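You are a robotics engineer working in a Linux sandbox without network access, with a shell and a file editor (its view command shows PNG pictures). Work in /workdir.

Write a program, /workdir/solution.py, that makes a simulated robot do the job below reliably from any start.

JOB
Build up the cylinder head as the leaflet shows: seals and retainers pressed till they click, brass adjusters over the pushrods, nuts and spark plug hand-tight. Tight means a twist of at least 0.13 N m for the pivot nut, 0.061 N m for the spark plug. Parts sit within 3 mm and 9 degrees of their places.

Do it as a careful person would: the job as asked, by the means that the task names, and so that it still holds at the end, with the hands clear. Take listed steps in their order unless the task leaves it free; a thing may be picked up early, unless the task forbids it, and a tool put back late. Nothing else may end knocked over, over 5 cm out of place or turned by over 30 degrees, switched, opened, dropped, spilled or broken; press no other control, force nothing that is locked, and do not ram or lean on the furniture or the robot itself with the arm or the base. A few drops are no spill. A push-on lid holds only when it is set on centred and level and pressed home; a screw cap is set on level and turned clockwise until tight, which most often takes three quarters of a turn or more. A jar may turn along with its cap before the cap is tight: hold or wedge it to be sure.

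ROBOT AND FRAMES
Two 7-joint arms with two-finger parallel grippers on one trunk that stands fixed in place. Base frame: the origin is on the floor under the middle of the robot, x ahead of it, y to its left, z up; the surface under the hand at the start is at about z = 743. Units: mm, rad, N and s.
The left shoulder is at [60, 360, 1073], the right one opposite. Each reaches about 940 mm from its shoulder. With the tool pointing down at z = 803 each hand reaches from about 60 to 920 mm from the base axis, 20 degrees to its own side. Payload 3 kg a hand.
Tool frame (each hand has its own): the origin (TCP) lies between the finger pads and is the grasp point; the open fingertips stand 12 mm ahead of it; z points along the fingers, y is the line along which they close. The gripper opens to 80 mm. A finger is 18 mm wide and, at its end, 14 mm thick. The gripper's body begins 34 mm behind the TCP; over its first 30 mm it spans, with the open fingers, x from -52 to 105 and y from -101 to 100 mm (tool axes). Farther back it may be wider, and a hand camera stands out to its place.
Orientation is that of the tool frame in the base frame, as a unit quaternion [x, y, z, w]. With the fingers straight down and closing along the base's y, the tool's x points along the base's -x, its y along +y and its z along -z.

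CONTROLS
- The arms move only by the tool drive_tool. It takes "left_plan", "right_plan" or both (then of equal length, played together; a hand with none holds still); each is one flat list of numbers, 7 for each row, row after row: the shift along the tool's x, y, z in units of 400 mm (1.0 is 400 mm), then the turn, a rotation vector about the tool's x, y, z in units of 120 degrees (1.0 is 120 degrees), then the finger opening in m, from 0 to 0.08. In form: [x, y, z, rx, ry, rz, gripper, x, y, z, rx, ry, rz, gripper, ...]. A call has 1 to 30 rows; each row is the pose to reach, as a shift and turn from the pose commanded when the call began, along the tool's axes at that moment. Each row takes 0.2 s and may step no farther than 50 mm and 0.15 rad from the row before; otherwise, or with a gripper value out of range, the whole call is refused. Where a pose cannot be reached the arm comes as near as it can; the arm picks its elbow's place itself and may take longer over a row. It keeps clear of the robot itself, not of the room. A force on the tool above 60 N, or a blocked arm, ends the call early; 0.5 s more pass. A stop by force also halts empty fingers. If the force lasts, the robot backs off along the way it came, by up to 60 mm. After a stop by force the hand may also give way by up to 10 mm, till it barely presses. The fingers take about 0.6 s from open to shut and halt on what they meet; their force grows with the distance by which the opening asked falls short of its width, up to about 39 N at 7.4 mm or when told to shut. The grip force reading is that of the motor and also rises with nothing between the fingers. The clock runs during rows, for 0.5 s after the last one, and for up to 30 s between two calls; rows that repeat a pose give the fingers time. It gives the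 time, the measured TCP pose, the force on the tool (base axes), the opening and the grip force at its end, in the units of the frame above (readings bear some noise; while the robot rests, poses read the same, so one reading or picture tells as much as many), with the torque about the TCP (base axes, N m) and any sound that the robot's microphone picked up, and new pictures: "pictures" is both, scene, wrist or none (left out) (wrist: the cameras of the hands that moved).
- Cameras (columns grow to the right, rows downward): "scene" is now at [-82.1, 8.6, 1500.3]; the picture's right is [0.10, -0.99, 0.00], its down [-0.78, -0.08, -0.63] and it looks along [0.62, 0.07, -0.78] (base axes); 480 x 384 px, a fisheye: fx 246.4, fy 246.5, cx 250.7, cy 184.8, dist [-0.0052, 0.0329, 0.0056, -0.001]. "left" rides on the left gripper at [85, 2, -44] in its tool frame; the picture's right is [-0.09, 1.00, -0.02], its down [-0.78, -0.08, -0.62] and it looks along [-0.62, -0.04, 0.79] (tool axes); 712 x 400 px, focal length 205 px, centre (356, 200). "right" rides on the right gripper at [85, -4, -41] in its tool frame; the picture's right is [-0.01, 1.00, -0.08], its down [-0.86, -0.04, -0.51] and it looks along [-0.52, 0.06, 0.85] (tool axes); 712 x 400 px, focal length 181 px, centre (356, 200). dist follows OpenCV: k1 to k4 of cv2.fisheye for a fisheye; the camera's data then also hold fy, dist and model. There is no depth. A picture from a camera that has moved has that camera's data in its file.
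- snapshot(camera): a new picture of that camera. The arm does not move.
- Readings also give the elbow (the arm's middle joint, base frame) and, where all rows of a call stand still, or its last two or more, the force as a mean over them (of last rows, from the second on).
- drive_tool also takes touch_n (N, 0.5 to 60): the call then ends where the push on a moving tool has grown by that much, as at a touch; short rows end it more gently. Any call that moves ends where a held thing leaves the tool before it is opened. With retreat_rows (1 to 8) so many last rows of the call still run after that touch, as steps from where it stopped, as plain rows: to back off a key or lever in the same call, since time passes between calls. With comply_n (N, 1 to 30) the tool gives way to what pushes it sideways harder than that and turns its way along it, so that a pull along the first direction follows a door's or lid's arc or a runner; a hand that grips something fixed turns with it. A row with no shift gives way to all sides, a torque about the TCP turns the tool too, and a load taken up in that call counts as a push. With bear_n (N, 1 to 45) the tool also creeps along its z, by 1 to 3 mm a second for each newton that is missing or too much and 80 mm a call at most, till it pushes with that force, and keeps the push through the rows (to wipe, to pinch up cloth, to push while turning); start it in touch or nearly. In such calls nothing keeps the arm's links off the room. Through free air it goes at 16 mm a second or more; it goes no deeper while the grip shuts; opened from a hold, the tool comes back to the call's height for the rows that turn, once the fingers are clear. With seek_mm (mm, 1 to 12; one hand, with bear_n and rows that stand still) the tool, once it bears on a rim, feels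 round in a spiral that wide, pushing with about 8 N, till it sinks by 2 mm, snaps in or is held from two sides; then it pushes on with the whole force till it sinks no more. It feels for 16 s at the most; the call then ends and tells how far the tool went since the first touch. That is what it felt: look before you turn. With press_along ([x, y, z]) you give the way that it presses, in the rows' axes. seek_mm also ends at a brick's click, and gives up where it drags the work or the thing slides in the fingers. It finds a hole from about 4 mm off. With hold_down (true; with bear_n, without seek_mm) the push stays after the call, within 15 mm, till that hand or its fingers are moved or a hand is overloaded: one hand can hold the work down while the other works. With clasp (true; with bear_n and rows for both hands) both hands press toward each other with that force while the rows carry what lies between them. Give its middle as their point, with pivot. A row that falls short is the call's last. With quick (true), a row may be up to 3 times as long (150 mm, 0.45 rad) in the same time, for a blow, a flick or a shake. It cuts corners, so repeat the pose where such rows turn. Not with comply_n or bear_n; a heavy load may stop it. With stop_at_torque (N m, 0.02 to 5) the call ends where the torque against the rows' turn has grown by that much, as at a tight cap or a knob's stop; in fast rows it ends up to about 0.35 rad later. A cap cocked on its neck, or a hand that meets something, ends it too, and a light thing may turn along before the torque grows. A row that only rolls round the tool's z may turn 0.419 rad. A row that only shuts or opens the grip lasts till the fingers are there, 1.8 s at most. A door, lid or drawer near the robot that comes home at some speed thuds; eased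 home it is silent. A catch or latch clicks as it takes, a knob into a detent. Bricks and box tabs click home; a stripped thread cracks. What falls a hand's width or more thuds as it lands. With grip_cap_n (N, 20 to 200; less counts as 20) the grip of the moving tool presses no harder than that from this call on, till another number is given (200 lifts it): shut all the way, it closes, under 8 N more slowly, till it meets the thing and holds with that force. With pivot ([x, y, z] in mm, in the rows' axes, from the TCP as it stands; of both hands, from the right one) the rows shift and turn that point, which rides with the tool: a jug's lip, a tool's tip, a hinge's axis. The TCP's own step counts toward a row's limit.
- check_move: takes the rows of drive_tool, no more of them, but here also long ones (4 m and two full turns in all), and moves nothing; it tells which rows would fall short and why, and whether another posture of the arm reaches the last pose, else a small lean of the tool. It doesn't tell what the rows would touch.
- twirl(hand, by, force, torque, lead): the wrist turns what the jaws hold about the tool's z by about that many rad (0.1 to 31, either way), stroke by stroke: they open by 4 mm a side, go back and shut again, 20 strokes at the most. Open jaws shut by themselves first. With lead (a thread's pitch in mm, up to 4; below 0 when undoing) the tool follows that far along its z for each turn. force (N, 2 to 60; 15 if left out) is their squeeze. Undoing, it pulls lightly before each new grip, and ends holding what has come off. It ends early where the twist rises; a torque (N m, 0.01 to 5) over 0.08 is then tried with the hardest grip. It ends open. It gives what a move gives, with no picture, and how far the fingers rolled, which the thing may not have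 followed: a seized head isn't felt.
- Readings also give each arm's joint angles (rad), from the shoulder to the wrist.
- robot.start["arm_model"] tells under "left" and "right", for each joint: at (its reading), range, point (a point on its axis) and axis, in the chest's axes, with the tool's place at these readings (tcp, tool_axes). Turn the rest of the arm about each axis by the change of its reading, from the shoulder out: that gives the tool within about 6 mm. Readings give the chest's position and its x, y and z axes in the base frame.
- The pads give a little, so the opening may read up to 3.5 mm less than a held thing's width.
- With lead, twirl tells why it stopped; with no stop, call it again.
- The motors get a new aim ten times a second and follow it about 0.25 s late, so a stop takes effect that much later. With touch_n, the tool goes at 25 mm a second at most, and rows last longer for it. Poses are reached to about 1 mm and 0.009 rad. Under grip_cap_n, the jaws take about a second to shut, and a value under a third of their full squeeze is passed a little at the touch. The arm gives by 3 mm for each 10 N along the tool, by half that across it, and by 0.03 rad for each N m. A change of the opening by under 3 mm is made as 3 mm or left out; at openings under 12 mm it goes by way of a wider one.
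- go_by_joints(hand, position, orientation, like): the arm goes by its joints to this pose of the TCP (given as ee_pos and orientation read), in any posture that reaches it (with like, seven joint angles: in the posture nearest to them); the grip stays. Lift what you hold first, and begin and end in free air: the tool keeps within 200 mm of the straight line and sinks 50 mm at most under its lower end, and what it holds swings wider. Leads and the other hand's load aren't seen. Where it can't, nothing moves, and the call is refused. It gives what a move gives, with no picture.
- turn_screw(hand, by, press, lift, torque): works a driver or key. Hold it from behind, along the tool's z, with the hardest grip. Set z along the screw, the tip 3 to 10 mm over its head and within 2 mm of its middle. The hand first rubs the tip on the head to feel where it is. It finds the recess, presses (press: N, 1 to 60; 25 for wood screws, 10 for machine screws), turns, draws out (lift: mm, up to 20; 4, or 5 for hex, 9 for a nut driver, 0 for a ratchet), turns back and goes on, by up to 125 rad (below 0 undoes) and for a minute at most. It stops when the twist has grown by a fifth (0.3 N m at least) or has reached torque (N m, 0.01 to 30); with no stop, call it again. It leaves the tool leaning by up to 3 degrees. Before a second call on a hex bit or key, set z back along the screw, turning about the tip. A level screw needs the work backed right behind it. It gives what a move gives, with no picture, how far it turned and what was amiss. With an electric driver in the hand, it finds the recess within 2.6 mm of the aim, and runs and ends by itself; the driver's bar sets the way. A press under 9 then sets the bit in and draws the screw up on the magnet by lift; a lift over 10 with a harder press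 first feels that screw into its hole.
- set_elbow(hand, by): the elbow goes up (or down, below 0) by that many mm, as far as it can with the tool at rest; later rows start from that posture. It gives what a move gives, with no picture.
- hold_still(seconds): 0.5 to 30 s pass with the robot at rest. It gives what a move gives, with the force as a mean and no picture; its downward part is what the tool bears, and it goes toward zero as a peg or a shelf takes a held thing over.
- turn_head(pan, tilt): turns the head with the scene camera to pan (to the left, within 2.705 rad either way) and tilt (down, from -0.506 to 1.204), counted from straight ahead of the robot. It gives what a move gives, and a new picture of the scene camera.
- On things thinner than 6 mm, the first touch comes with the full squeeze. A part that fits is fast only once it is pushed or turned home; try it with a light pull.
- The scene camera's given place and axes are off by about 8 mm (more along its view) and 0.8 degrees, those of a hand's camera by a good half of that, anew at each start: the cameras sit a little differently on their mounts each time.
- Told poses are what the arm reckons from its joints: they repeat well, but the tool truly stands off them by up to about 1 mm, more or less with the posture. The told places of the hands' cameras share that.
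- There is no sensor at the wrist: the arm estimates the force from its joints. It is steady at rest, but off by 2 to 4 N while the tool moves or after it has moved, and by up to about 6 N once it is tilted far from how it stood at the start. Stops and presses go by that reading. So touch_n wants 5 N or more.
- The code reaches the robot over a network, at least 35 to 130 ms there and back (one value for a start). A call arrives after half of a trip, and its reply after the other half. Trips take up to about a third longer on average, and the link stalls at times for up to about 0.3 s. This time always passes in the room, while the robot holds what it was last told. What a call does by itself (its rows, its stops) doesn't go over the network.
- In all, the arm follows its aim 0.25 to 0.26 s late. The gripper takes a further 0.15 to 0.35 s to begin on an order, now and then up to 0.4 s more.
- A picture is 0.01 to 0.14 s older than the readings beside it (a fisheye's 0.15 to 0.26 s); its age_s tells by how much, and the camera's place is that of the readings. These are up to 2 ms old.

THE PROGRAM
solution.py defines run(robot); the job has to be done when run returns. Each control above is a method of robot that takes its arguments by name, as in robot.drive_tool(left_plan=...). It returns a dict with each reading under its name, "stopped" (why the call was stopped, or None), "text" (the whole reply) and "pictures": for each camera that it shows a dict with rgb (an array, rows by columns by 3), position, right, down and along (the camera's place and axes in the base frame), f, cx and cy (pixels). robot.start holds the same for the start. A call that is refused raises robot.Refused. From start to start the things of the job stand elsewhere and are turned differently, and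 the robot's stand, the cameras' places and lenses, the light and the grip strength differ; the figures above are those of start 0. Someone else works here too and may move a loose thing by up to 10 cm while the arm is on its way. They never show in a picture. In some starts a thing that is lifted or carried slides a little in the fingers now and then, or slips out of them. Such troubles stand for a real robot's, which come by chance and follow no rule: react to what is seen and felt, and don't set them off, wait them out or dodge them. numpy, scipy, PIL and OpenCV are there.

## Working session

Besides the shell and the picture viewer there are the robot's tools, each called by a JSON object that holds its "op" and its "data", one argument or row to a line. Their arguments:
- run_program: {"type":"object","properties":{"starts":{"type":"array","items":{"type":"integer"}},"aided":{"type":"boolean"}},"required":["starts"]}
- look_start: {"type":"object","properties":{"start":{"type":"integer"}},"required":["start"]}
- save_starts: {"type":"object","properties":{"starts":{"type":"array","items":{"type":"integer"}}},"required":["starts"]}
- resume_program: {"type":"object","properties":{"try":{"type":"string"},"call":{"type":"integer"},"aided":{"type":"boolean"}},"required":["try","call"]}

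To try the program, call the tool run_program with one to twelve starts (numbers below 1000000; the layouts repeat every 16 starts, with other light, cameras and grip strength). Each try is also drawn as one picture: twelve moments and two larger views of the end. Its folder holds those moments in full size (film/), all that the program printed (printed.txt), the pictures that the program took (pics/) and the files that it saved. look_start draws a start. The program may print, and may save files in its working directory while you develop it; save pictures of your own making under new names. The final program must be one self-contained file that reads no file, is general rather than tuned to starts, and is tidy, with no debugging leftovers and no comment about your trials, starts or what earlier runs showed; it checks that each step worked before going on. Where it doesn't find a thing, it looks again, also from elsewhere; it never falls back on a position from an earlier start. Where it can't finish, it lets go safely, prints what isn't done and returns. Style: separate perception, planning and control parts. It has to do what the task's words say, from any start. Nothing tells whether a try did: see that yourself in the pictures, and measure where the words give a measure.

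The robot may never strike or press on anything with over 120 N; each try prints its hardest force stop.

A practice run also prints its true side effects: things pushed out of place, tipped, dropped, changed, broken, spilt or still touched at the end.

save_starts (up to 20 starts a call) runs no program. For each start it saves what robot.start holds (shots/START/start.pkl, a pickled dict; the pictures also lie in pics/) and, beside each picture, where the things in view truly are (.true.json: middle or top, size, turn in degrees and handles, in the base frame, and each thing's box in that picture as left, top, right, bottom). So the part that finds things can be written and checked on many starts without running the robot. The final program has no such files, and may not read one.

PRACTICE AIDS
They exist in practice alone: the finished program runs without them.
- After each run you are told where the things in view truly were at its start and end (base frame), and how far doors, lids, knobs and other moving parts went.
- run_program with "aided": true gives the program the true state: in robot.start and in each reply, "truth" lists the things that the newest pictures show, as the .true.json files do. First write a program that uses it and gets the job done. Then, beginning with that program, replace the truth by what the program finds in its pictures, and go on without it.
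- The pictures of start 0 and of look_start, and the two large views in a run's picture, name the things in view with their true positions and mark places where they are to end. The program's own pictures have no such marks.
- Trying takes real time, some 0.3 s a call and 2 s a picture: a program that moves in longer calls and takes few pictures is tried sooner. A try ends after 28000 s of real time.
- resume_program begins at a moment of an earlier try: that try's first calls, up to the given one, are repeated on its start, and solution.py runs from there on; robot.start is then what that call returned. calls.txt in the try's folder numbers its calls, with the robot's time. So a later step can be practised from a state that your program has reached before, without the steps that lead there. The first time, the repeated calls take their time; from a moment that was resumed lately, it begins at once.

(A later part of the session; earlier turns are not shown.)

```bash
cd /workdir/src && wc -l *.py && cat j_job.py
```

```text
   242 a_geometry.py
   106 b_models.py
   232 c_fit.py
   140 d_scene.py
   368 e_parts.py
   129 e_sight.py
   112 f_reach.py
   111 g_plan.py
   329 g_ways.py
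   226 h_arm.py
   133 i_crew.py
   334 j_job.py
  2462 total
# ======================================================================================
# Control: the job
# ======================================================================================

MOST_STEPS, MOST_REPEATS = 30, 5


class Fitter:
    """Fits the parts one by one, and checks each step before the next."""

    def __init__(self, robot):
        self.crew = Crew(robot)
        self.todo = list(PLACES)
        self.clicks, self.efforts, self.tight = 0, 0, False  # clicks before, and progress since, the last setting in
        self.last_seen = None  # of a part that has gone missing
        self.taken_from = None  # the stance at which the held part was gripped, and the level it stood on

    @property
    def bench(self):
        return self.crew.bench

    @property
    def arm(self):
        return self.crew.arm

    def loose(self, kind):
        return [part for part in self.bench.loose if part.kind == kind]

    def missing(self):
        known = Counter(part.kind for part in self.bench.loose + self.bench.fitted)
        return list((Counter(kind for kind, _ in PLACES) - known).elements())

    def is_fast(self, kind):
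        fitting = FITTINGS[kind]
        return self.tight if fitting.thread else self.crew.clicks > self.clicks or not fitting.straddle

    def build(self):
        self.crew.survey([kind for kind, _ in PLACES])
        if self.missing():
            self.crew.search(self.missing())
        while self.todo:
            self.persist(*self.todo[0])
            self.todo.pop(0)

    def persist(self, kind, spot):
        """Go on with a part, with a recovery after each setback, till it is done."""
        setbacks = Counter()
        for _ in range(MOST_STEPS):
            try:
                self.recover()
                if self.advance(kind, spot):
                    return
            except Setback as setback:
                print(f"{kind}: {setback}")
                setbacks[str(setback)] += 1
                if setbacks[str(setback)] > MOST_REPEATS:
                    break
        raise Impasse(f"the {kind} could not be fitted")

    def recover(self):
        """Come to an empty hand and to knowing where the parts are."""
        self.empty_hand()
        if self.last_seen is not None:
            near, self.last_seen = self.last_seen, None
            self.crew.search(self.missing(), near)

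    def empty_hand(self):
        """Put a part that is still held back where it was, or else on a free spot."""
        arm = self.arm
        if arm.lost_its_load:
            self.last_seen, arm.held = arm.pose.p, None
        if arm.held:
            home, level = self.taken_from
            self.crew.travel(home.moved(Z * 42))
            if arm.insert(home.p[2], 12):
                return self.let_go(level)
            for stance in self.crew.planner().set_downs(arm.hand, arm.held, arm.opening, home.tilt):
                return self.put_down(stance)
            raise Setback("there is no room to put it down")

    def advance(self, kind, spot):
        """Take the next step with a part; gives True once it is seen in its place and is fast."""
        if len(self.bench.fitted) + len(self.todo) == len(PLACES):
            self.fit(kind, spot)
            return False
        self.inspect(spot)
        if self.is_fast(kind):
            return True
        if self.efforts == 2:
            part = self.bench.fitted.pop()
            self.bench.loose.append(turned_over(part) if kind in SQUAT else part)
            raise Setback("it does not come fast; it may be upside down or cocked")
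        (self.tighten if FITTINGS[kind].thread else self.press_home)(kind, spot)
        self.efforts += 1
        return False

    def fit(self, kind, spot):
        """Set a part of the kind in at the spot, or else find one or make one easier to take."""
        if kind == "pushrod" and any(map(self.rake, self.hemmed_in())):
            return
        parts = list(filter(self.bench.is_on_head, self.loose(kind))) or self.loose(kind)
        planners = {part: self.crew.planner(part) for part in parts}
        for part, planner in planners.items():
            if way := self.crew.first_followable(planner.direct_ways(part, spot)):
                self.pick(part, way[0])
                self.set_in(spot, way[1].yaw)
                return
        if not parts:
            self.crew.search(self.missing())
            if not self.loose(kind):
                raise Setback("it is nowhere to be seen")
        elif not (any(self.relay(p, planners[p].relay_ways(p, spot)) for p in parts) or any(map(self.free, parts))):
            self.bench.loose = [p for p in self.bench.loose if p not in parts or self.bench.is_on_head(p)]
            raise Setback("it lies where the hands cannot get at it")

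    def hemmed_in(self):
        """The loose parts that no grasp reaches; they have to be raked out while a pushrod is still at hand."""
        return [part for part in self.bench.loose if not any(self.crew.planner(part).grasps(part))]

    def relay(self, part, ways):
        """Pick a part up and set it down again in one of these ways; gives whether that was possible."""
        if way := self.crew.first_followable(ways):
            self.pick(part, way[0])
            self.put_down(way[1])
        return bool(way)

    def free(self, part):
        """Get at a part: by raking it out, by clearing a neighbour away, or by a very close grip."""
        gaps = {p: p.body.distance(part.shell).min() for p in self.bench.loose if not (p is part or p.is_standing_rod)}
        close = [(p, (ROOMY, TIGHT)) for p in gaps if gaps[p] < 35]
        farther = [(p, (ROOMY, TIGHT)) for p in gaps if 35 <= gaps[p] < 110]
        moves = [*close, (part, [SNUG]), (part, [0]), *farther]
        return self.rake(part) or any(self.relay(p, self.crew.planner(p).relays(p, margins=m)) for p, m in moves)

    def forget(self, part):
        self.bench.loose.remove(part)
        self.last_seen = part.middle

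    def look_at(self, part, views):
        """Correct a loose part's pose; a setback if it is gone, or so much turned that the plan is void."""
        before, seen = part.body.pose, sighted(views, part, self.bench)
        if seen is None:
            self.forget(part)
            raise Setback(f"the {part.kind} is not where it was")
        part.body = seen.body
        if norm(turn_vector(seen.body.pose.R @ before.R.T)) > 1:
            part.doubts = max(part.doubts - 1, 0)
            raise Setback(f"the {part.kind} lies another way")

    def pick(self, part, grasp):
        arm, planned = self.crew.use(grasp.hand), replace(part)
        views = [self.crew.look(grasp.stance.moved(Z * LOOK_RISE), grasp.opening)]
        self.look_at(part, views)
        stance = following(grasp.stance, planned, part)
        if arm.feel(stance.moved(Z * (LOOK_RISE - 10)), stance, stride=5, picture=True) > 3.5:
            self.abandon(part, grasp, "the fingers met something")
        views.append(arm.view())
        if part.doubts and part.kind in SQUAT:
            try:
                self.look_at(part, views)
            except Setback:
                self.crew.rise()
                raise
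        _, part.body = refit(views, part.body, (1, 1, 0.8), (2, 1.5), self.bench.obstacles(but=part))
        if self.bench.is_on_head(part):
            arm.close_gently(grasp.width)
        elif part.kind == "pushrod" and part.lying:
            arm.feel(stance.moved(-3.5 * Z), stride=1)
        arm.shut()
        if abs(arm.opening - grasp.width) > 3.5:
            self.bench.phantoms += [part] if part.is_standing_rod and arm.opening < 1 else []
            self.abandon(part, grasp, "the grip missed")
        self.bench.loose.remove(part)
        arm.held, self.taken_from = squeezed(arm.view(), part), (arm.stance, part.shell[:, 2].min())

    def abandon(self, part, grasp, reason):
        """Back out of a grasp that has failed; the part will be looked for afresh."""
        self.crew.failures.append(grasp.stance)
        if not self.bench.is_on_head(part):
            self.forget(part)
        self.arm.release(grasp.opening)
        self.crew.rise()
        raise Setback(reason)

    def put_down(self, stance):
        self.crew.travel(stance.moved(Z * 20))
        self.arm.feel(stance.moved(-Z * 8), stride=3)
        self.let_go(self.bench.level)

    def let_go(self, level):
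        """Release a part by degrees, so that a round one comes to rest between the pads and does not roll off."""
        arm = self.arm
        self.bench.loose.append(come_to_rest(arm.held.carried(arm.pose), level))
        arm.release(arm.opening + 5, rows=12)
        arm.release(arm.opening + 6)
        self.crew.rise()

    def line_up(self, spot, yaw):
        """Bring the held part just over its stem or bore; gives the stance that will seat it."""
        arm, head, fitting = self.arm, self.bench.head, FITTINGS[self.arm.held.kind]
        over = Z * ((fitting.mouth - fitting.seated) * head.scale + HOVER)
        for _ in range(2):
            seat = seat_stance(arm.hand, arm.held, head, spot, yaw)
            self.crew.travel(seat.moved(over + 14 * Z))
            arm.feel(seat.moved(over), picture=True)
            view, before = arm.view(), arm.held
            arm.held = after_carrying(view, before)
            if arm.held is before:
                break
            print(f"the {before.kind} has slid in the fingers")
            yaws = [stance.yaw for stance in self.crew.planner().seatings(arm.hand, arm.held, spot)]
            if not yaws:
                raise Setback("it sits awry in the fingers")
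            yaw = min(yaws, key=lambda other: abs(other - seat.yaw))
        seat = seat_stance(arm.hand, arm.held, head_in_view(view, self.bench, arm.held.carried(view.tool)), spot, yaw)
        arm.feel(seat.moved(over - 2 * Z), stride=1)
        return seat

    def set_in(self, spot, yaw):
        arm, kind = self.arm, self.arm.held.kind
        fitting, head = FITTINGS[kind], self.bench.head
        seat, went_in = self.line_up(spot, yaw), False
        self.clicks, self.efforts, self.tight = self.crew.clicks, 0, False
        with suppress(Setback):
            went_in = arm.insert(seat.p[2], min((fitting.mouth - fitting.seated) / 2 + 0.3, 5.0))
        if not (went_in or self.crew.clicks > self.clicks or arm.lost_its_load):
            raise Setback("it did not go in")
        self.bench.fitted.append(seated_part(head, kind, spot, fitting.seated))
        arm.release(fitting.width * head.scale + RELEASE)

    def inspect(self, spot):
        """Make sure by eye that the part that was set in last sits as it should by now."""
        bench, part, seen = self.bench, self.bench.fitted[-1], None
        fitting, fast = FITTINGS[part.kind], self.is_fast(part.kind)
        home = seated_part(bench.head, part.kind, spot, fitting.final)
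        due = home if fast else seated_part(bench.head, part.kind, spot, fitting.seated)
        self.crew.rise()
        for hand, stance in self.crew.planner().inspection_stances(home.middle, self.arm.stance.yaw):
            self.crew.use(hand)
            seen = seen_on_head(self.crew.look(stance, 50), bench, home) or seen
            if seen and sits_well(seen, due, 2.5 if fast else 5.5):
                part.body = due.body
                return
        if seen and fitting.thread:
            self.tight = False
            return
        bench.fitted.pop()
        if seen:
            bench.loose.append(seen)
            raise Setback("it sits askew or too high")
        self.last_seen = home.middle
        raise Setback("it is not on the head")

    def press_home(self, kind, spot):
        """Press on the part's top with both fingertips, till it clicks."""
        part, fitting, scale = self.bench.fitted[-1], FITTINGS[kind], self.bench.head.scale
        top, wide = [*spot, fitting.seated + 2 * middle_of(kind)[2]], fitting.straddle * scale + 9
        yaws = dict.fromkeys(HANDS, self.arm.stance.yaw)
        hand, stance = self.crew.planner(part).working_stance(self.bench.head.place(top), wide, yaws)
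        arm = self.crew.use(hand)
        head = head_in_view(self.crew.look(stance.moved(Z * 30), wide), self.bench)
        if arm.feel(replace(stance, p=head.place(top) + Z * (FINGER_TIP + 3))) > 4:
            raise Setback("the fingers met something")
        arm.release(fitting.straddle * scale + 1.2)
        arm.press(51, 8)

    def tighten(self, kind, spot):
        """Screw a nut or the plug down from above, till it is tight."""
        head, fitting, thread = self.bench.head, FITTINGS[kind], FITTINGS[kind].thread
        opening, tips = fitting.width * head.scale + 12, head.place([*spot, thread.tips])
        yaws = {hand: easy_yaw(hand, tips) for hand in HANDS}
        hand, stance = self.crew.planner(self.bench.fitted[-1]).working_stance(tips, opening, yaws)
        arm = self.crew.use(hand)
        head = head_in_view(self.crew.look(stance.moved(Z * 30), opening), self.bench)
        left, lead = fitting.seated - fitting.final, thread.pitch * head.scale
        for _ in range(6):
            tips = head.place([*spot, thread.tips + np.clip(left, 0, 2 * thread.pitch)])
            if arm.feel(replace(stance, p=tips + Z * FINGER_TIP)) > 4:
                raise Setback("the fingers met something")
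            turned, self.tight = arm.twirl(4 * np.pi, 1.6 * thread.tight, lead)
            left -= thread.pitch * turned / (2 * np.pi)
            if self.tight:
                arm.twirl(1.5, 2.2 * thread.tight, lead)
                return

    def rake(self, part):
        """Nudge a part out into the open with a pushrod, and put that back; gives whether that was possible."""
        if part.is_standing_rod or self.bench.is_on_head(part):
            return False
        planner = self.crew.planner(part)
        options = ((grasp, stroke[0], rod) for rod in self.bench.loose if rod.is_standing_rod
                   for grasp in self.crew.planner(rod).rod_grasps(rod)
                   if (stroke := planner.rake_stroke(part, grasp.hand, grasp.held)))
        option = self.crew.first_followable(options)
        if option is None:
            return False
        grasp, lookout, rod = option
        self.pick(rod, grasp)
        arm, direction = self.arm, np.zeros(3)
        for _ in range(20):
            self.look_at(part, [self.crew.look(lookout.moved(Z * 30))])
            stroke = not any(planner.grasps(part, [0], [ROOMY])) and planner.rake_stroke(part, arm.hand, arm.held)
            if not stroke or (direction @ (stroke[1].p - stroke[0].p) < 0 and any(planner.grasps(part))):
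                break
            start, lookout = stroke
            direction = unit(lookout.p - start.p)
            self.crew.travel(start.moved(Z * 30))
            if arm.feel(start, stride=5) < 4:
                height = arm.pose.p[2] + 2 * bool(arm.reply["stopped"] or arm.force[2] > TOUCH)
                left = arm.feel(start.at_height(height), lookout.at_height(height), stride=5)
                part.body = part.carried(Pose(max(STROKE - left, 0) * direction)).body
        self.empty_hand()
        return True

    def withdraw(self):
        """Put down what is still held, and take the hands away from the work."""
        if self.bench:
            with suppress(Setback, Impasse):
                self.empty_hand()
        with suppress(Setback):
            self.crew.travel(rest_stance(self.arm.hand))


def run(robot):
    fitter = Fitter(robot)
    try:
        fitter.build()
    except Exception as trouble:
        print(f"Stopped: {trouble!r}")
    fitter.withdraw()
    if fitter.todo:
        print("Not done:", ", ".join(kind for kind, _ in fitter.todo))
    else:
        print("The cylinder head is built up.")
```

```bash
cd /workdir/src && cat a_geometry.py b_models.py d_scene.py
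```

```text
import itertools
from collections import Counter
from contextlib import suppress
from dataclasses import dataclass, field, replace
from functools import cache, cached_property

import cv2
import numpy as np
from scipy import ndimage
from scipy.spatial.transform import Rotation

# ======================================================================================
# Geometry
# ======================================================================================

X, Y, Z = np.eye(3)
DOWN = np.diag([-1.0, 1.0, -1.0])
HANDS = ("left", "right")
rad = np.radians
norm = np.linalg.norm


def turn(vector):
    return cv2.Rodrigues(np.asarray(vector, float))[0]


def turn_vector(matrix):
    return Rotation.from_matrix(matrix).as_rotvec()


def unit(v):
    return v / (norm(v, axis=-1, keepdims=True) + 1e-12)


def wrap(angle, period=2 * np.pi):
    return (angle + period / 2) % period - period / 2


def heading(v):
    return np.arctan2(v[1], v[0])


def shares(length, step):
    return np.linspace(0, 1, int(np.ceil(length / step)) + 1)


def circle(count):
    angles = np.arange(count) * 2 * np.pi / count
    return np.c_[np.cos(angles), np.sin(angles)]


class Pose:
    """A rigid placement: position p and axes R (as columns)."""

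    def __init__(self, p=(0, 0, 0), R=None):
        self.p = np.array(p, float)
        self.R = np.eye(3) if R is None else R

    def __matmul__(self, other):
        return Pose(self.p + self.R @ other.p, self.R @ other.R)

    def inverse(self):
        return Pose(-self.R.T @ self.p, self.R.T)

    def apply(self, points):
        return np.asarray(points) @ self.R.T + self.p

    def local(self, points):
        return (np.asarray(points) - self.p) @ self.R

    def shifted(self, by):
        return Pose(self.p + by, self.R)

    def turned(self, vector):
        return Pose(self.p, turn(vector) @ self.R)

    def at_height(self, z):
        return Pose([self.p[0], self.p[1], z], self.R)

    def toward(self, other, share):
        spin = turn_vector(other.R @ self.R.T)
        return Pose(self.p + share * (other.p - self.p), turn(share * spin) @ self.R)


class Solid:
    """An upright convex piece of a model between the heights z0 and z1.

    edges names what shows in pictures: t(op rim), b(ottom rim), s(ides).
    """

    SKIN = 0.25

    def __init__(self, z0, z1, edges, paint):
        self.z0, self.z1, self.edges, self.paint = z0, z1, edges, paint

    def entry(self, origin, rays, skin=0.0):
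        """Ray parameter at which each ray enters the solid shrunk by skin; inf if never."""
        dz = np.where(abs(rays[:, 2]) < 1e-9, 1e-9, rays[:, 2])
        a, b = (self.z0 + skin - origin[2]) / dz, (self.z1 - skin - origin[2]) / dz
        near, far = self.span(origin[:2], rays[:, :2], skin)
        near = np.maximum(near, np.minimum(a, b))
        far = np.minimum(far, np.maximum(a, b))
        return np.where((near < far) & (far > 0), near, np.inf)

    def distance(self, points):
        side = self.side_distance(points[:, :2])
        cap = np.maximum(self.z0 - points[:, 2], points[:, 2] - self.z1)
        outside = np.hypot(np.maximum(side, 0), np.maximum(cap, 0))
        return outside + np.minimum(np.maximum(side, cap), 0)

    def shell(self, step):
        """Points on the solid's surface, about step apart."""
        ring = [a + np.outer(shares(norm(b - a), step)[1:], b - a)
                for a, b in zip(self.corners, np.roll(self.corners, -1, 0))]
        ring = np.concatenate(ring)
        across = (a + (b - a) * shares(b - a, step) for a, b in zip(ring.min(0), ring.max(0)))
        cap = np.array(list(itertools.product(*across)))
        cap = cap[self.side_distance(cap) < -step / 3]
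        levels = [(ring, self.z0 + k * (self.z1 - self.z0)) for k in shares(self.z1 - self.z0, step)]
        levels += [(cap, self.z0), (cap, self.z1)]
        return np.concatenate([np.c_[xy, np.full(len(xy), z)] for xy, z in levels])

    @cached_property
    def hull(self):
        return self.shell(40)

    def uprights(self, corners, step):
        count = min(30, max(1, int((self.z1 - self.z0) / step)))
        z = self.z0 + (self.z1 - self.z0) * (np.arange(count) + 0.5) / count
        points = np.array([[x, y, h] for x, y in corners for h in z])
        return points, np.tile(Z, (len(points), 1))


class Round(Solid):
    """A cylinder; rings are radii of further circles on its top, such as a bore."""

    def __init__(self, r, z0, z1, at=(0, 0), rings=(), edges="tbs", paint="metal"):
        super().__init__(z0, z1, edges, paint)
        self.r, self.at, self.rings = r, np.array(at, float), rings
        self.corners = self.at + r * circle(12)

    def span(self, origin, rays, skin):
        o = origin - self.at
        a = (rays * rays).sum(1) + 1e-12
        b = rays @ o
        root = np.sqrt(np.maximum(b * b - a * (o @ o - (self.r - skin) ** 2), 0))
        return (-b - root) / a, (-b + root) / a

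    def side_distance(self, xy):
        return norm(xy - self.at, axis=1) - self.r

    def lines(self, eye, step):
        circles = [(r, self.z1) for r in self.rings]
        circles += [(self.r, z) for e, z in (("t", self.z1), ("b", self.z0)) if e in self.edges]
        for r, z in circles:
            cos, sin = circle(4 * max(3, int(1.6 * r / step))).T
            yield np.c_[self.at + r * np.c_[cos, sin], 0 * cos + z], np.c_[-sin, cos, 0 * cos]
        away = eye[:2] - self.at
        if "s" in self.edges and norm(away) > 2 * self.r:
            a = heading(away) + np.array([-1, 1]) * np.arccos(self.r / norm(away))
            yield self.uprights(self.at + self.r * np.c_[np.cos(a), np.sin(a)], step)


class Prism(Solid):
    """A prism over a convex outline that runs counter-clockwise."""

    def __init__(self, corners, z0, z1, edges="tbs", paint="metal"):
        super().__init__(z0, z1, edges, paint)
        self.corners = np.array(corners, float)
        self.sides = np.roll(self.corners, -1, 0) - self.corners
        self.normals = unit(self.sides[:, ::-1] * [1, -1])
        self.offsets = (self.normals * self.corners).sum(1)

    def span(self, origin, rays, skin):
        rate = rays @ self.normals.T
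        rate = np.where(abs(rate) < 1e-9, 1e-9, rate)
        t = (self.offsets - skin - self.normals @ origin) / rate
        return np.where(rate < 0, t, -np.inf).max(1), np.where(rate > 0, t, np.inf).min(1)

    def side_distance(self, xy):
        return (xy @ self.normals.T - self.offsets).max(1)

    def lines(self, eye, step):
        for e, z in (("t", self.z1), ("b", self.z0)):
            for corner, side in zip(self.corners, self.sides) if e in self.edges else ():
                count = min(24, max(1, int(norm(side) / step)))
                xy = corner + np.outer((np.arange(count) + 0.75) / (count + 0.5), side)
                yield np.c_[xy, np.full(count, z)], np.tile([*unit(side), 0], (count, 1))
        facing = self.normals @ eye[:2] > self.offsets
        if "s" in self.edges and facing.any():
            yield self.uprights(self.corners[facing != np.roll(facing, 1)], step)


def box(x0, x1, y0, y1, z0, z1, **look):
    (x0, x1), (y0, y1) = sorted((x0, x1)), sorted((y0, y1))
    return Prism([(x0, y0), (x1, y0), (x1, y1), (x0, y1)], z0, z1, **look)


def hexagon(flats, z0, z1, at=(0, 0), **look):
    """A hexagonal prism with corners on the x axis and flats facing along y."""
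    return Prism(circle(6) * flats / np.sqrt(3) + at, z0, z1, **look)


@dataclass
class Body:
    """Solids, scaled and placed."""

    solids: list
    pose: Pose
    scale: float = 1.0

    def place(self, points):
        return self.pose.apply(np.asarray(points) * self.scale)

    def local(self, points):
        return self.pose.local(points) / self.scale

    def entries(self, eye, points, skin=0.0):
        """Per solid, the share of the way from eye to each point at which it is met."""
        origin = self.local(eye)
        rays = self.local(points) - origin
        return np.array([s.entry(origin, rays, skin) for s in self.solids])

    def hides(self, eye, points, skin=Solid.SKIN):
        return (self.entries(eye, points, skin) < 1).any(0)

    def distance(self, points):
        local = self.local(points)
        return np.min([s.distance(local) for s in self.solids], 0) * self.scale

    @cached_property
    def hull(self):
        return self.place(np.concatenate([s.hull for s in self.solids]))

    def outline(self, eye, step):
        """Model points and tangents on the edges that the body shows to an eye."""
        lines = [np.zeros((2, 0, 3))] + [line for s in self.solids for line in s.lines(self.local(eye), step)]
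        points, tangents = (np.concatenate(part) for part in zip(*lines))
        shown = ~self.hides(eye, self.place(points))
        return points[shown], tangents[shown]


# ======================================================================================
# Models: nominal shapes in mm. The kit's size at hand is measured as one scale factor.
# ======================================================================================

# Head frame: origin on the deck between the studs, x toward the pushrods, z up.
DECK_HEIGHT = 82.6
BOARD_TOP = -64.2
SIDES = (22.0, -22.0)
VALVE_X, PUSHROD_X, PLUG_Y = -26.0, 26.0, -76.0
VALVE_TOP, STUD_TOP, GUIDE_TOP, BOSS_TOP = 39.3, 58.5, 5.5, -0.7

FINGER_TIP = 12.0
PAINTS = ("table", "wood", "metal", "black", "brass", "green", "blue", "white")


def head_solids():
    solids = [
        box(-74.8, 74.8, -130.4, 98.2, -DECK_HEIGHT + 0.5, BOARD_TOP, paint="wood"),
        box(-47, 47, -51, 51, BOARD_TOP, 0, edges=""),
        box(-62.2, 62.2, -50.6, 67.9, BOARD_TOP + 8, -13.4, edges="t"),
        box(-22.5, 22.5, -94, -50, BOARD_TOP, -20.9, edges=""),
        Round(14.8, -20.9, BOSS_TOP, (0, PLUG_Y), rings=(7.4,), edges="ts"),
    ]
    for y in SIDES:
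        valve, stud, guide = (VALVE_X, y), (0, y), (PUSHROD_X, y)
        solids += [
            Round(6.25, 0, 2.8, valve, paint="brass"),
            Round(4.15, 2.8, 26, valve, edges="s"),
            Round(2.7, 26, VALVE_TOP - 0.3, valve, edges="ts"),
            hexagon(10.7, 0, 2.8, stud, edges="b", paint="black"),
            Round(4.73, 2.8, 40, stud, edges="ts", paint="black"),
            Round(2.88, 40, STUD_TOP - 0.5, stud, edges="ts", paint="black"),
            Round(7.45, 0, GUIDE_TOP, guide),
            hexagon(12, 0, 5.3, (1.5 * y, 0), paint="black"),
        ]
    screws = itertools.product((-63.1, 63.1), (-119.2, 87))
    return solids + [Round(3.85, BOARD_TOP, BOARD_TOP + 0.8, at, edges="t") for at in screws]


HEAD = head_solids()

# Rack frame: origin on the table under the block's middle, y along the block.
RACK = [
    box(-18, 18, -75, 75, 2, 32, edges="ts", paint="wood"),
    box(-18, 18, -88, 88, 0, 2, edges="t", paint="wood"),
    Round(7.6, 31.5, 32, (0, -52), edges="t", paint="black"),
]

# Leaflet frame: origin in the middle of its front foot, x to the rear, y up, z along the foot.
LEAFLET = [Prism([(0, 0), (182, 0), (146, 250), (144, 250)], -198, 198)]
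LEAFLET_FACE = [Prism([(0, 0), (1, 0), (145, 250), (144, 250)], -198, 198)]
LEAFLET_FOOT = [Prism([(0, 0), (1, 0), (0.5, 0.5)], -150, 150, edges="s")]

# Table frame: origin in the middle of the top's front edge, x toward the wall with its window sill.
TABLE = [box(0, 650, -500, 500, -1, 0, edges="t")]
WALL = [box(546, 640, -760, 760, 0, 200), box(630, 780, -760, 760, 0, 900)]

# Part frames: origin in the middle of the underside as fitted, z up; a rocker's adjuster at +x.
SHAPES = {
    "seal": [Round(6.2, 0, 10.7, rings=(4.4,), paint="green")],
    "spring": [Round(10.25, 0, 26.3, rings=(7.3,), paint="blue")],
    "retainer": [Round(10.75, 0, 8.2, rings=(3.1,), paint="brass")],
    "pushrod": [Round(3, 0, 89.5, edges="ts")],
    "rocker": [
        box(-22, 33, -8, 8, 0, 11, paint="black"),
        Prism([(-33, -4.3), (-22, -8), (-22, 8), (-33, 4.3)], 3, 11, paint="black"),
        Round(4, 10.5, 11, edges="t", paint="black"),
        hexagon(9, 11, 15, (26, 0), paint="brass"),
        Round(2, 15, 18, (26, 0), edges="", paint="brass"),
    ],
    "nut": [hexagon(13.8, 0, 12.8), Round(3.35, 12.3, 12.8, edges="t", paint="black")],
    "plug": [
        Round(7, 0, 12, edges="bs", paint="black"),
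        Round(10.3, 12, 20, edges="bs"),
        hexagon(20.6, 20, 30),
        Round(6.5, 30, 61, edges="ts", paint="white"),
        Round(2.9, 61, 70, edges="ts"),
    ],
}


def finger_pads(opening):
    """The dark pads and their white backs, in the tool frame."""
    h = opening / 2
    return [box(-8.75, 8.75, k * (h + a), k * (h + b), -6, 9.5)
            for k in (-1, 1) for a, b in ((0, 9.2), (9.2, 14.3))]


def fingers(opening, tip=FINGER_TIP):
    h = opening / 2
    pieces = ((9, 0, 14.3, -6.5, tip), (10, 8, 21, -15, -6), (11, 11, 27, -35, -15))
    return [box(-w, w, k * (h + a), k * (h + b), z0, z1) for k in (-1, 1) for w, a, b, z0, z1 in pieces]


def hand_screen(opening):
    """What of the hand its own camera has in front of it."""
    return [box(-24, 24, -101, 101, -100, -34), *fingers(opening, 10)]


PALM = [box(-18, 18, -101, 101, -42, -34), box(-20.5, 20.5, -102, 102, -52, -42),
        box(-23, 23, -103, 103, -110, -52), Round(27, -80, -62), Round(32, -110, -80),
        box(-52, -20, -18, 18, -84, -44)]
CAMERA_CASE = box(-15, 15, -14, 14, -28, -2)
WRIST = [Round(46, -120, -110), box(-46, 46, -86, 86, -175, -120), Round(56, -262, -175)]


# ======================================================================================
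# Perception: the fixed things of the scene
# ======================================================================================

TABLE_GUESS = 743.0
MOUNT_ERROR = (3, 3, 5, 0.006, 0.006, 0.006)
WARMTH = {"table": 0.0, "wood": 1.0, "brass": 0.9, "metal": 0.35, "black": 0.3}


def paint_probes(solids, foot, step, margin=22):
    """Points on and round a model that show from its front, with how reddish each should be."""
    body = Body(solids, Pose())
    rim = np.concatenate([s.corners for s in solids if isinstance(s, Prism)])
    xs, ys = (np.arange(a - margin, b + margin, step) for a, b in zip(rim.min(0), rim.max(0)))
    ground = np.array([(x, y, foot) for x in xs for y in ys])
    eye = np.array([-1500.0, 0.0, 4000.0])
    shares = np.vstack([body.entries(eye, ground), np.ones(len(ground))])
    points = eye + (ground - eye) * shares.min(0)[:, None]
    warmth = np.array([WARMTH[s.paint] for s in solids] + [WARMTH["table"]])[shares.argmin(0)]
    hidden = [body.hides(np.array([-220.0, y, 300.0]), points) for y in (-120, 120)]
    shown = ~np.any(hidden, 0)
    return points[shown], warmth[shown]


def search_by_paint(views, probes, spots, yaws, count):
    """The count best poses, among a grid of spots and yaws, at which the probes' colours show."""
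    points, expected = probes
    score = np.zeros((len(yaws), *spots.shape[:2]))
    for view in views:
        red, green, _ = view.light()
        warmth = np.where(view.free, red - green, np.nan)
        for (i, yaw), row in itertools.product(enumerate(yaws), range(len(spots))):
            seen = sample(warmth, view.project(spots[row, :, None] + points @ turn(Z * yaw).T))
            known = np.isfinite(seen)
            seen, n = np.nan_to_num(seen), known.sum(-1) + 1e-6
            mean_seen, mean_expected = seen.sum(-1) / n, known @ expected / n
            together = seen @ expected / n - mean_seen * mean_expected
            spread_seen = (seen ** 2).sum(-1) / n - mean_seen ** 2 + 0.05 ** 2
            spread_expected = known @ expected ** 2 / n - mean_expected ** 2 + 0.15 ** 2
            likeness = np.maximum(together, 0) / np.sqrt(spread_seen * spread_expected)
            score[i, row] += likeness ** 3 * n / len(points)
    return [Pose(spots[i[1:]], turn(Z * yaws[i[0]])) for i in peaks_of(score, 3)[:count]]


def grid(xs, ys, z):
    x, y = np.meshgrid(xs, ys, indexing="ij")
    return np.dstack([x, y, np.full(x.shape, z)])


def mean_support(fit, count):
    return np.average(fit.support[:count], weights=np.add(fit.shown[:count], 0.02))


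def mount_shift(views):
    """How far a camera stands off its told place, from where it sees the finger pads."""
    moves = lattice(span(10.5, 0.7), span(10.5, 0.7), span(22, 1.4))
    scores = 0
    for view in views:
        pads = Body(finger_pads(view.opening), view.tool)
        turned = np.c_[moves[:, :3] @ view.camera().R.T, moves[:, 3:]]
        scores = scores + Trace(view, pads, 6, None).scores(pads, turned)
    return views[0].fix[:3] - moves[scores.argmax(), :3]


def search_head(views, guess):
    """Match the head in single views, then settle its distance and size by all of them."""
    results = []
    for view in sorted(views, key=lambda v: -len(Trace(v, guess, 6).points))[:3]:
        camera = view.camera()
        moves = lattice(span(22, 2.2), span(22, 2.2), (0,), span(0.09, 0.03), span(0.1, 0.02), camera.R)
        _, head = search_edges([view], guess, moves)
        sight = (head.pose.p - camera.p) / head.scale
        slides = np.outer(1 - head.scale + span(0.12, 0.004), [*sight, 0, 1])
        results.append(search_edges(views, head, slides))
    return best_scored(results)


def find_head(views):
    """The head's rough place, or None."""
    spots = grid(np.arange(380, 900, 11), span(620, 11), TABLE_GUESS + DECK_HEIGHT)
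    probes = paint_probes(HEAD, -DECK_HEIGHT, 16)
    poses = search_by_paint(views, probes, spots, rad(span(56, 8)), 3)
    score, head = best_scored(search_head(views, Body(HEAD, pose)) for pose in poses)
    return head if score > 0.09 else None


def calibrate(views, head):
    """Fit the head's place and size together with the errors of the cameras' mounts."""
    fixes = {view.hand: view.fix for view in views}

    def arrange(values):
        body, fix = adjusted(head, values[:5]), dict(zip(fixes, values[5:].reshape(-1, 6)))
        pads = [(v, Body(finger_pads(v.opening), v.tool), fix[v.hand], None) for v in views]
        return [(v, body, fix[v.hand], ()) for v in views] + pads

    prior = (5, 5, 5, 0.05, 0.03) + MOUNT_ERROR * len(fixes)
    fit = fit_edges(arrange, prior, (4, 3, 2, 1.5), np.concatenate([np.zeros(5), *fixes.values()]))
    for fix, values in zip(fixes.values(), fit.values[5:].reshape(-1, 6)):
        fix[:] = values
    return mean_support(fit, len(views)), adjusted(head, fit.values[:5])


def refit(views, body, prior, reaches, others=()):
    """Refine a body's place by its edges; prior bounds its shift, turn and growth."""
    if not views:
        return 0.0, body
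    fit = fit_edges(lambda values: [(v, adjusted(body, values), None, others) for v in views], prior, reaches)
    return mean_support(fit, len(views)), adjusted(body, fit.values)


def find_rack(views, head):
    middle = head.place([0, 0, -DECK_HEIGHT])
    spots = grid(span(200, 9), span(420, 9), 0) @ head.pose.R.T + middle
    points, warmth = paint_probes(RACK, 0, 11, 18)
    yaws = heading(head.pose.R[:, 0]) + rad(span(30, 10))
    moves = lattice(span(14, 2), span(14, 2), (0,), span(0.1, 0.02))
    poses = search_by_paint(views[::2], (points * head.scale, warmth), spots, yaws, 6)
    _, rack = best_scored(search_edges(views, Body(RACK, pose, head.scale), moves, [head]) for pose in poses)
    return refit(views, rack, (2, 2, 0.5, 0.02), (3, 2), [head])[1]


def find_leaflet(views, head):
    """Find the foot line of the leaflet behind the head first, and then its whole outline."""
    upright, results = turn(X * np.pi / 2), []
    for y in (-120, -40, 40, 120):
        foot = Body(LEAFLET_FOOT, Pose(head.place([170, y, -DECK_HEIGHT]), head.pose.R @ upright))
        moves = lattice(span(110, 2), (0,), (0,), span(0.36, 0.012), axes=head.pose.R)
        face = Body(LEAFLET_FACE, search_edges(views, foot, moves, [head])[1].pose)
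        moves = lattice(span(8, 2.7), span(50, 2), (0,), (0,), span(0.08, 0.01), face.pose.R @ upright.T)
        results.append(search_edges(views, face, moves, [head]))
    _, face = refit(views, best_scored(results)[1], (3, 3, 0.1, 0.02, 0.02), (4, 2), [head])
    return replace(face, solids=LEAFLET)


def find_table(views, head):
    guess = Body(TABLE, Pose(head.place([-280, 0, -DECK_HEIGHT]), head.pose.R))
    moves = lattice(span(120, 4), span(120, 4), (0,), span(0.06, 0.015), axes=head.pose.R)
    return refit(views, search_edges(views, guess, moves, [head])[1], (3, 3, 0.1, 0.01, 0.01), (4, 2), [head])[1]
```

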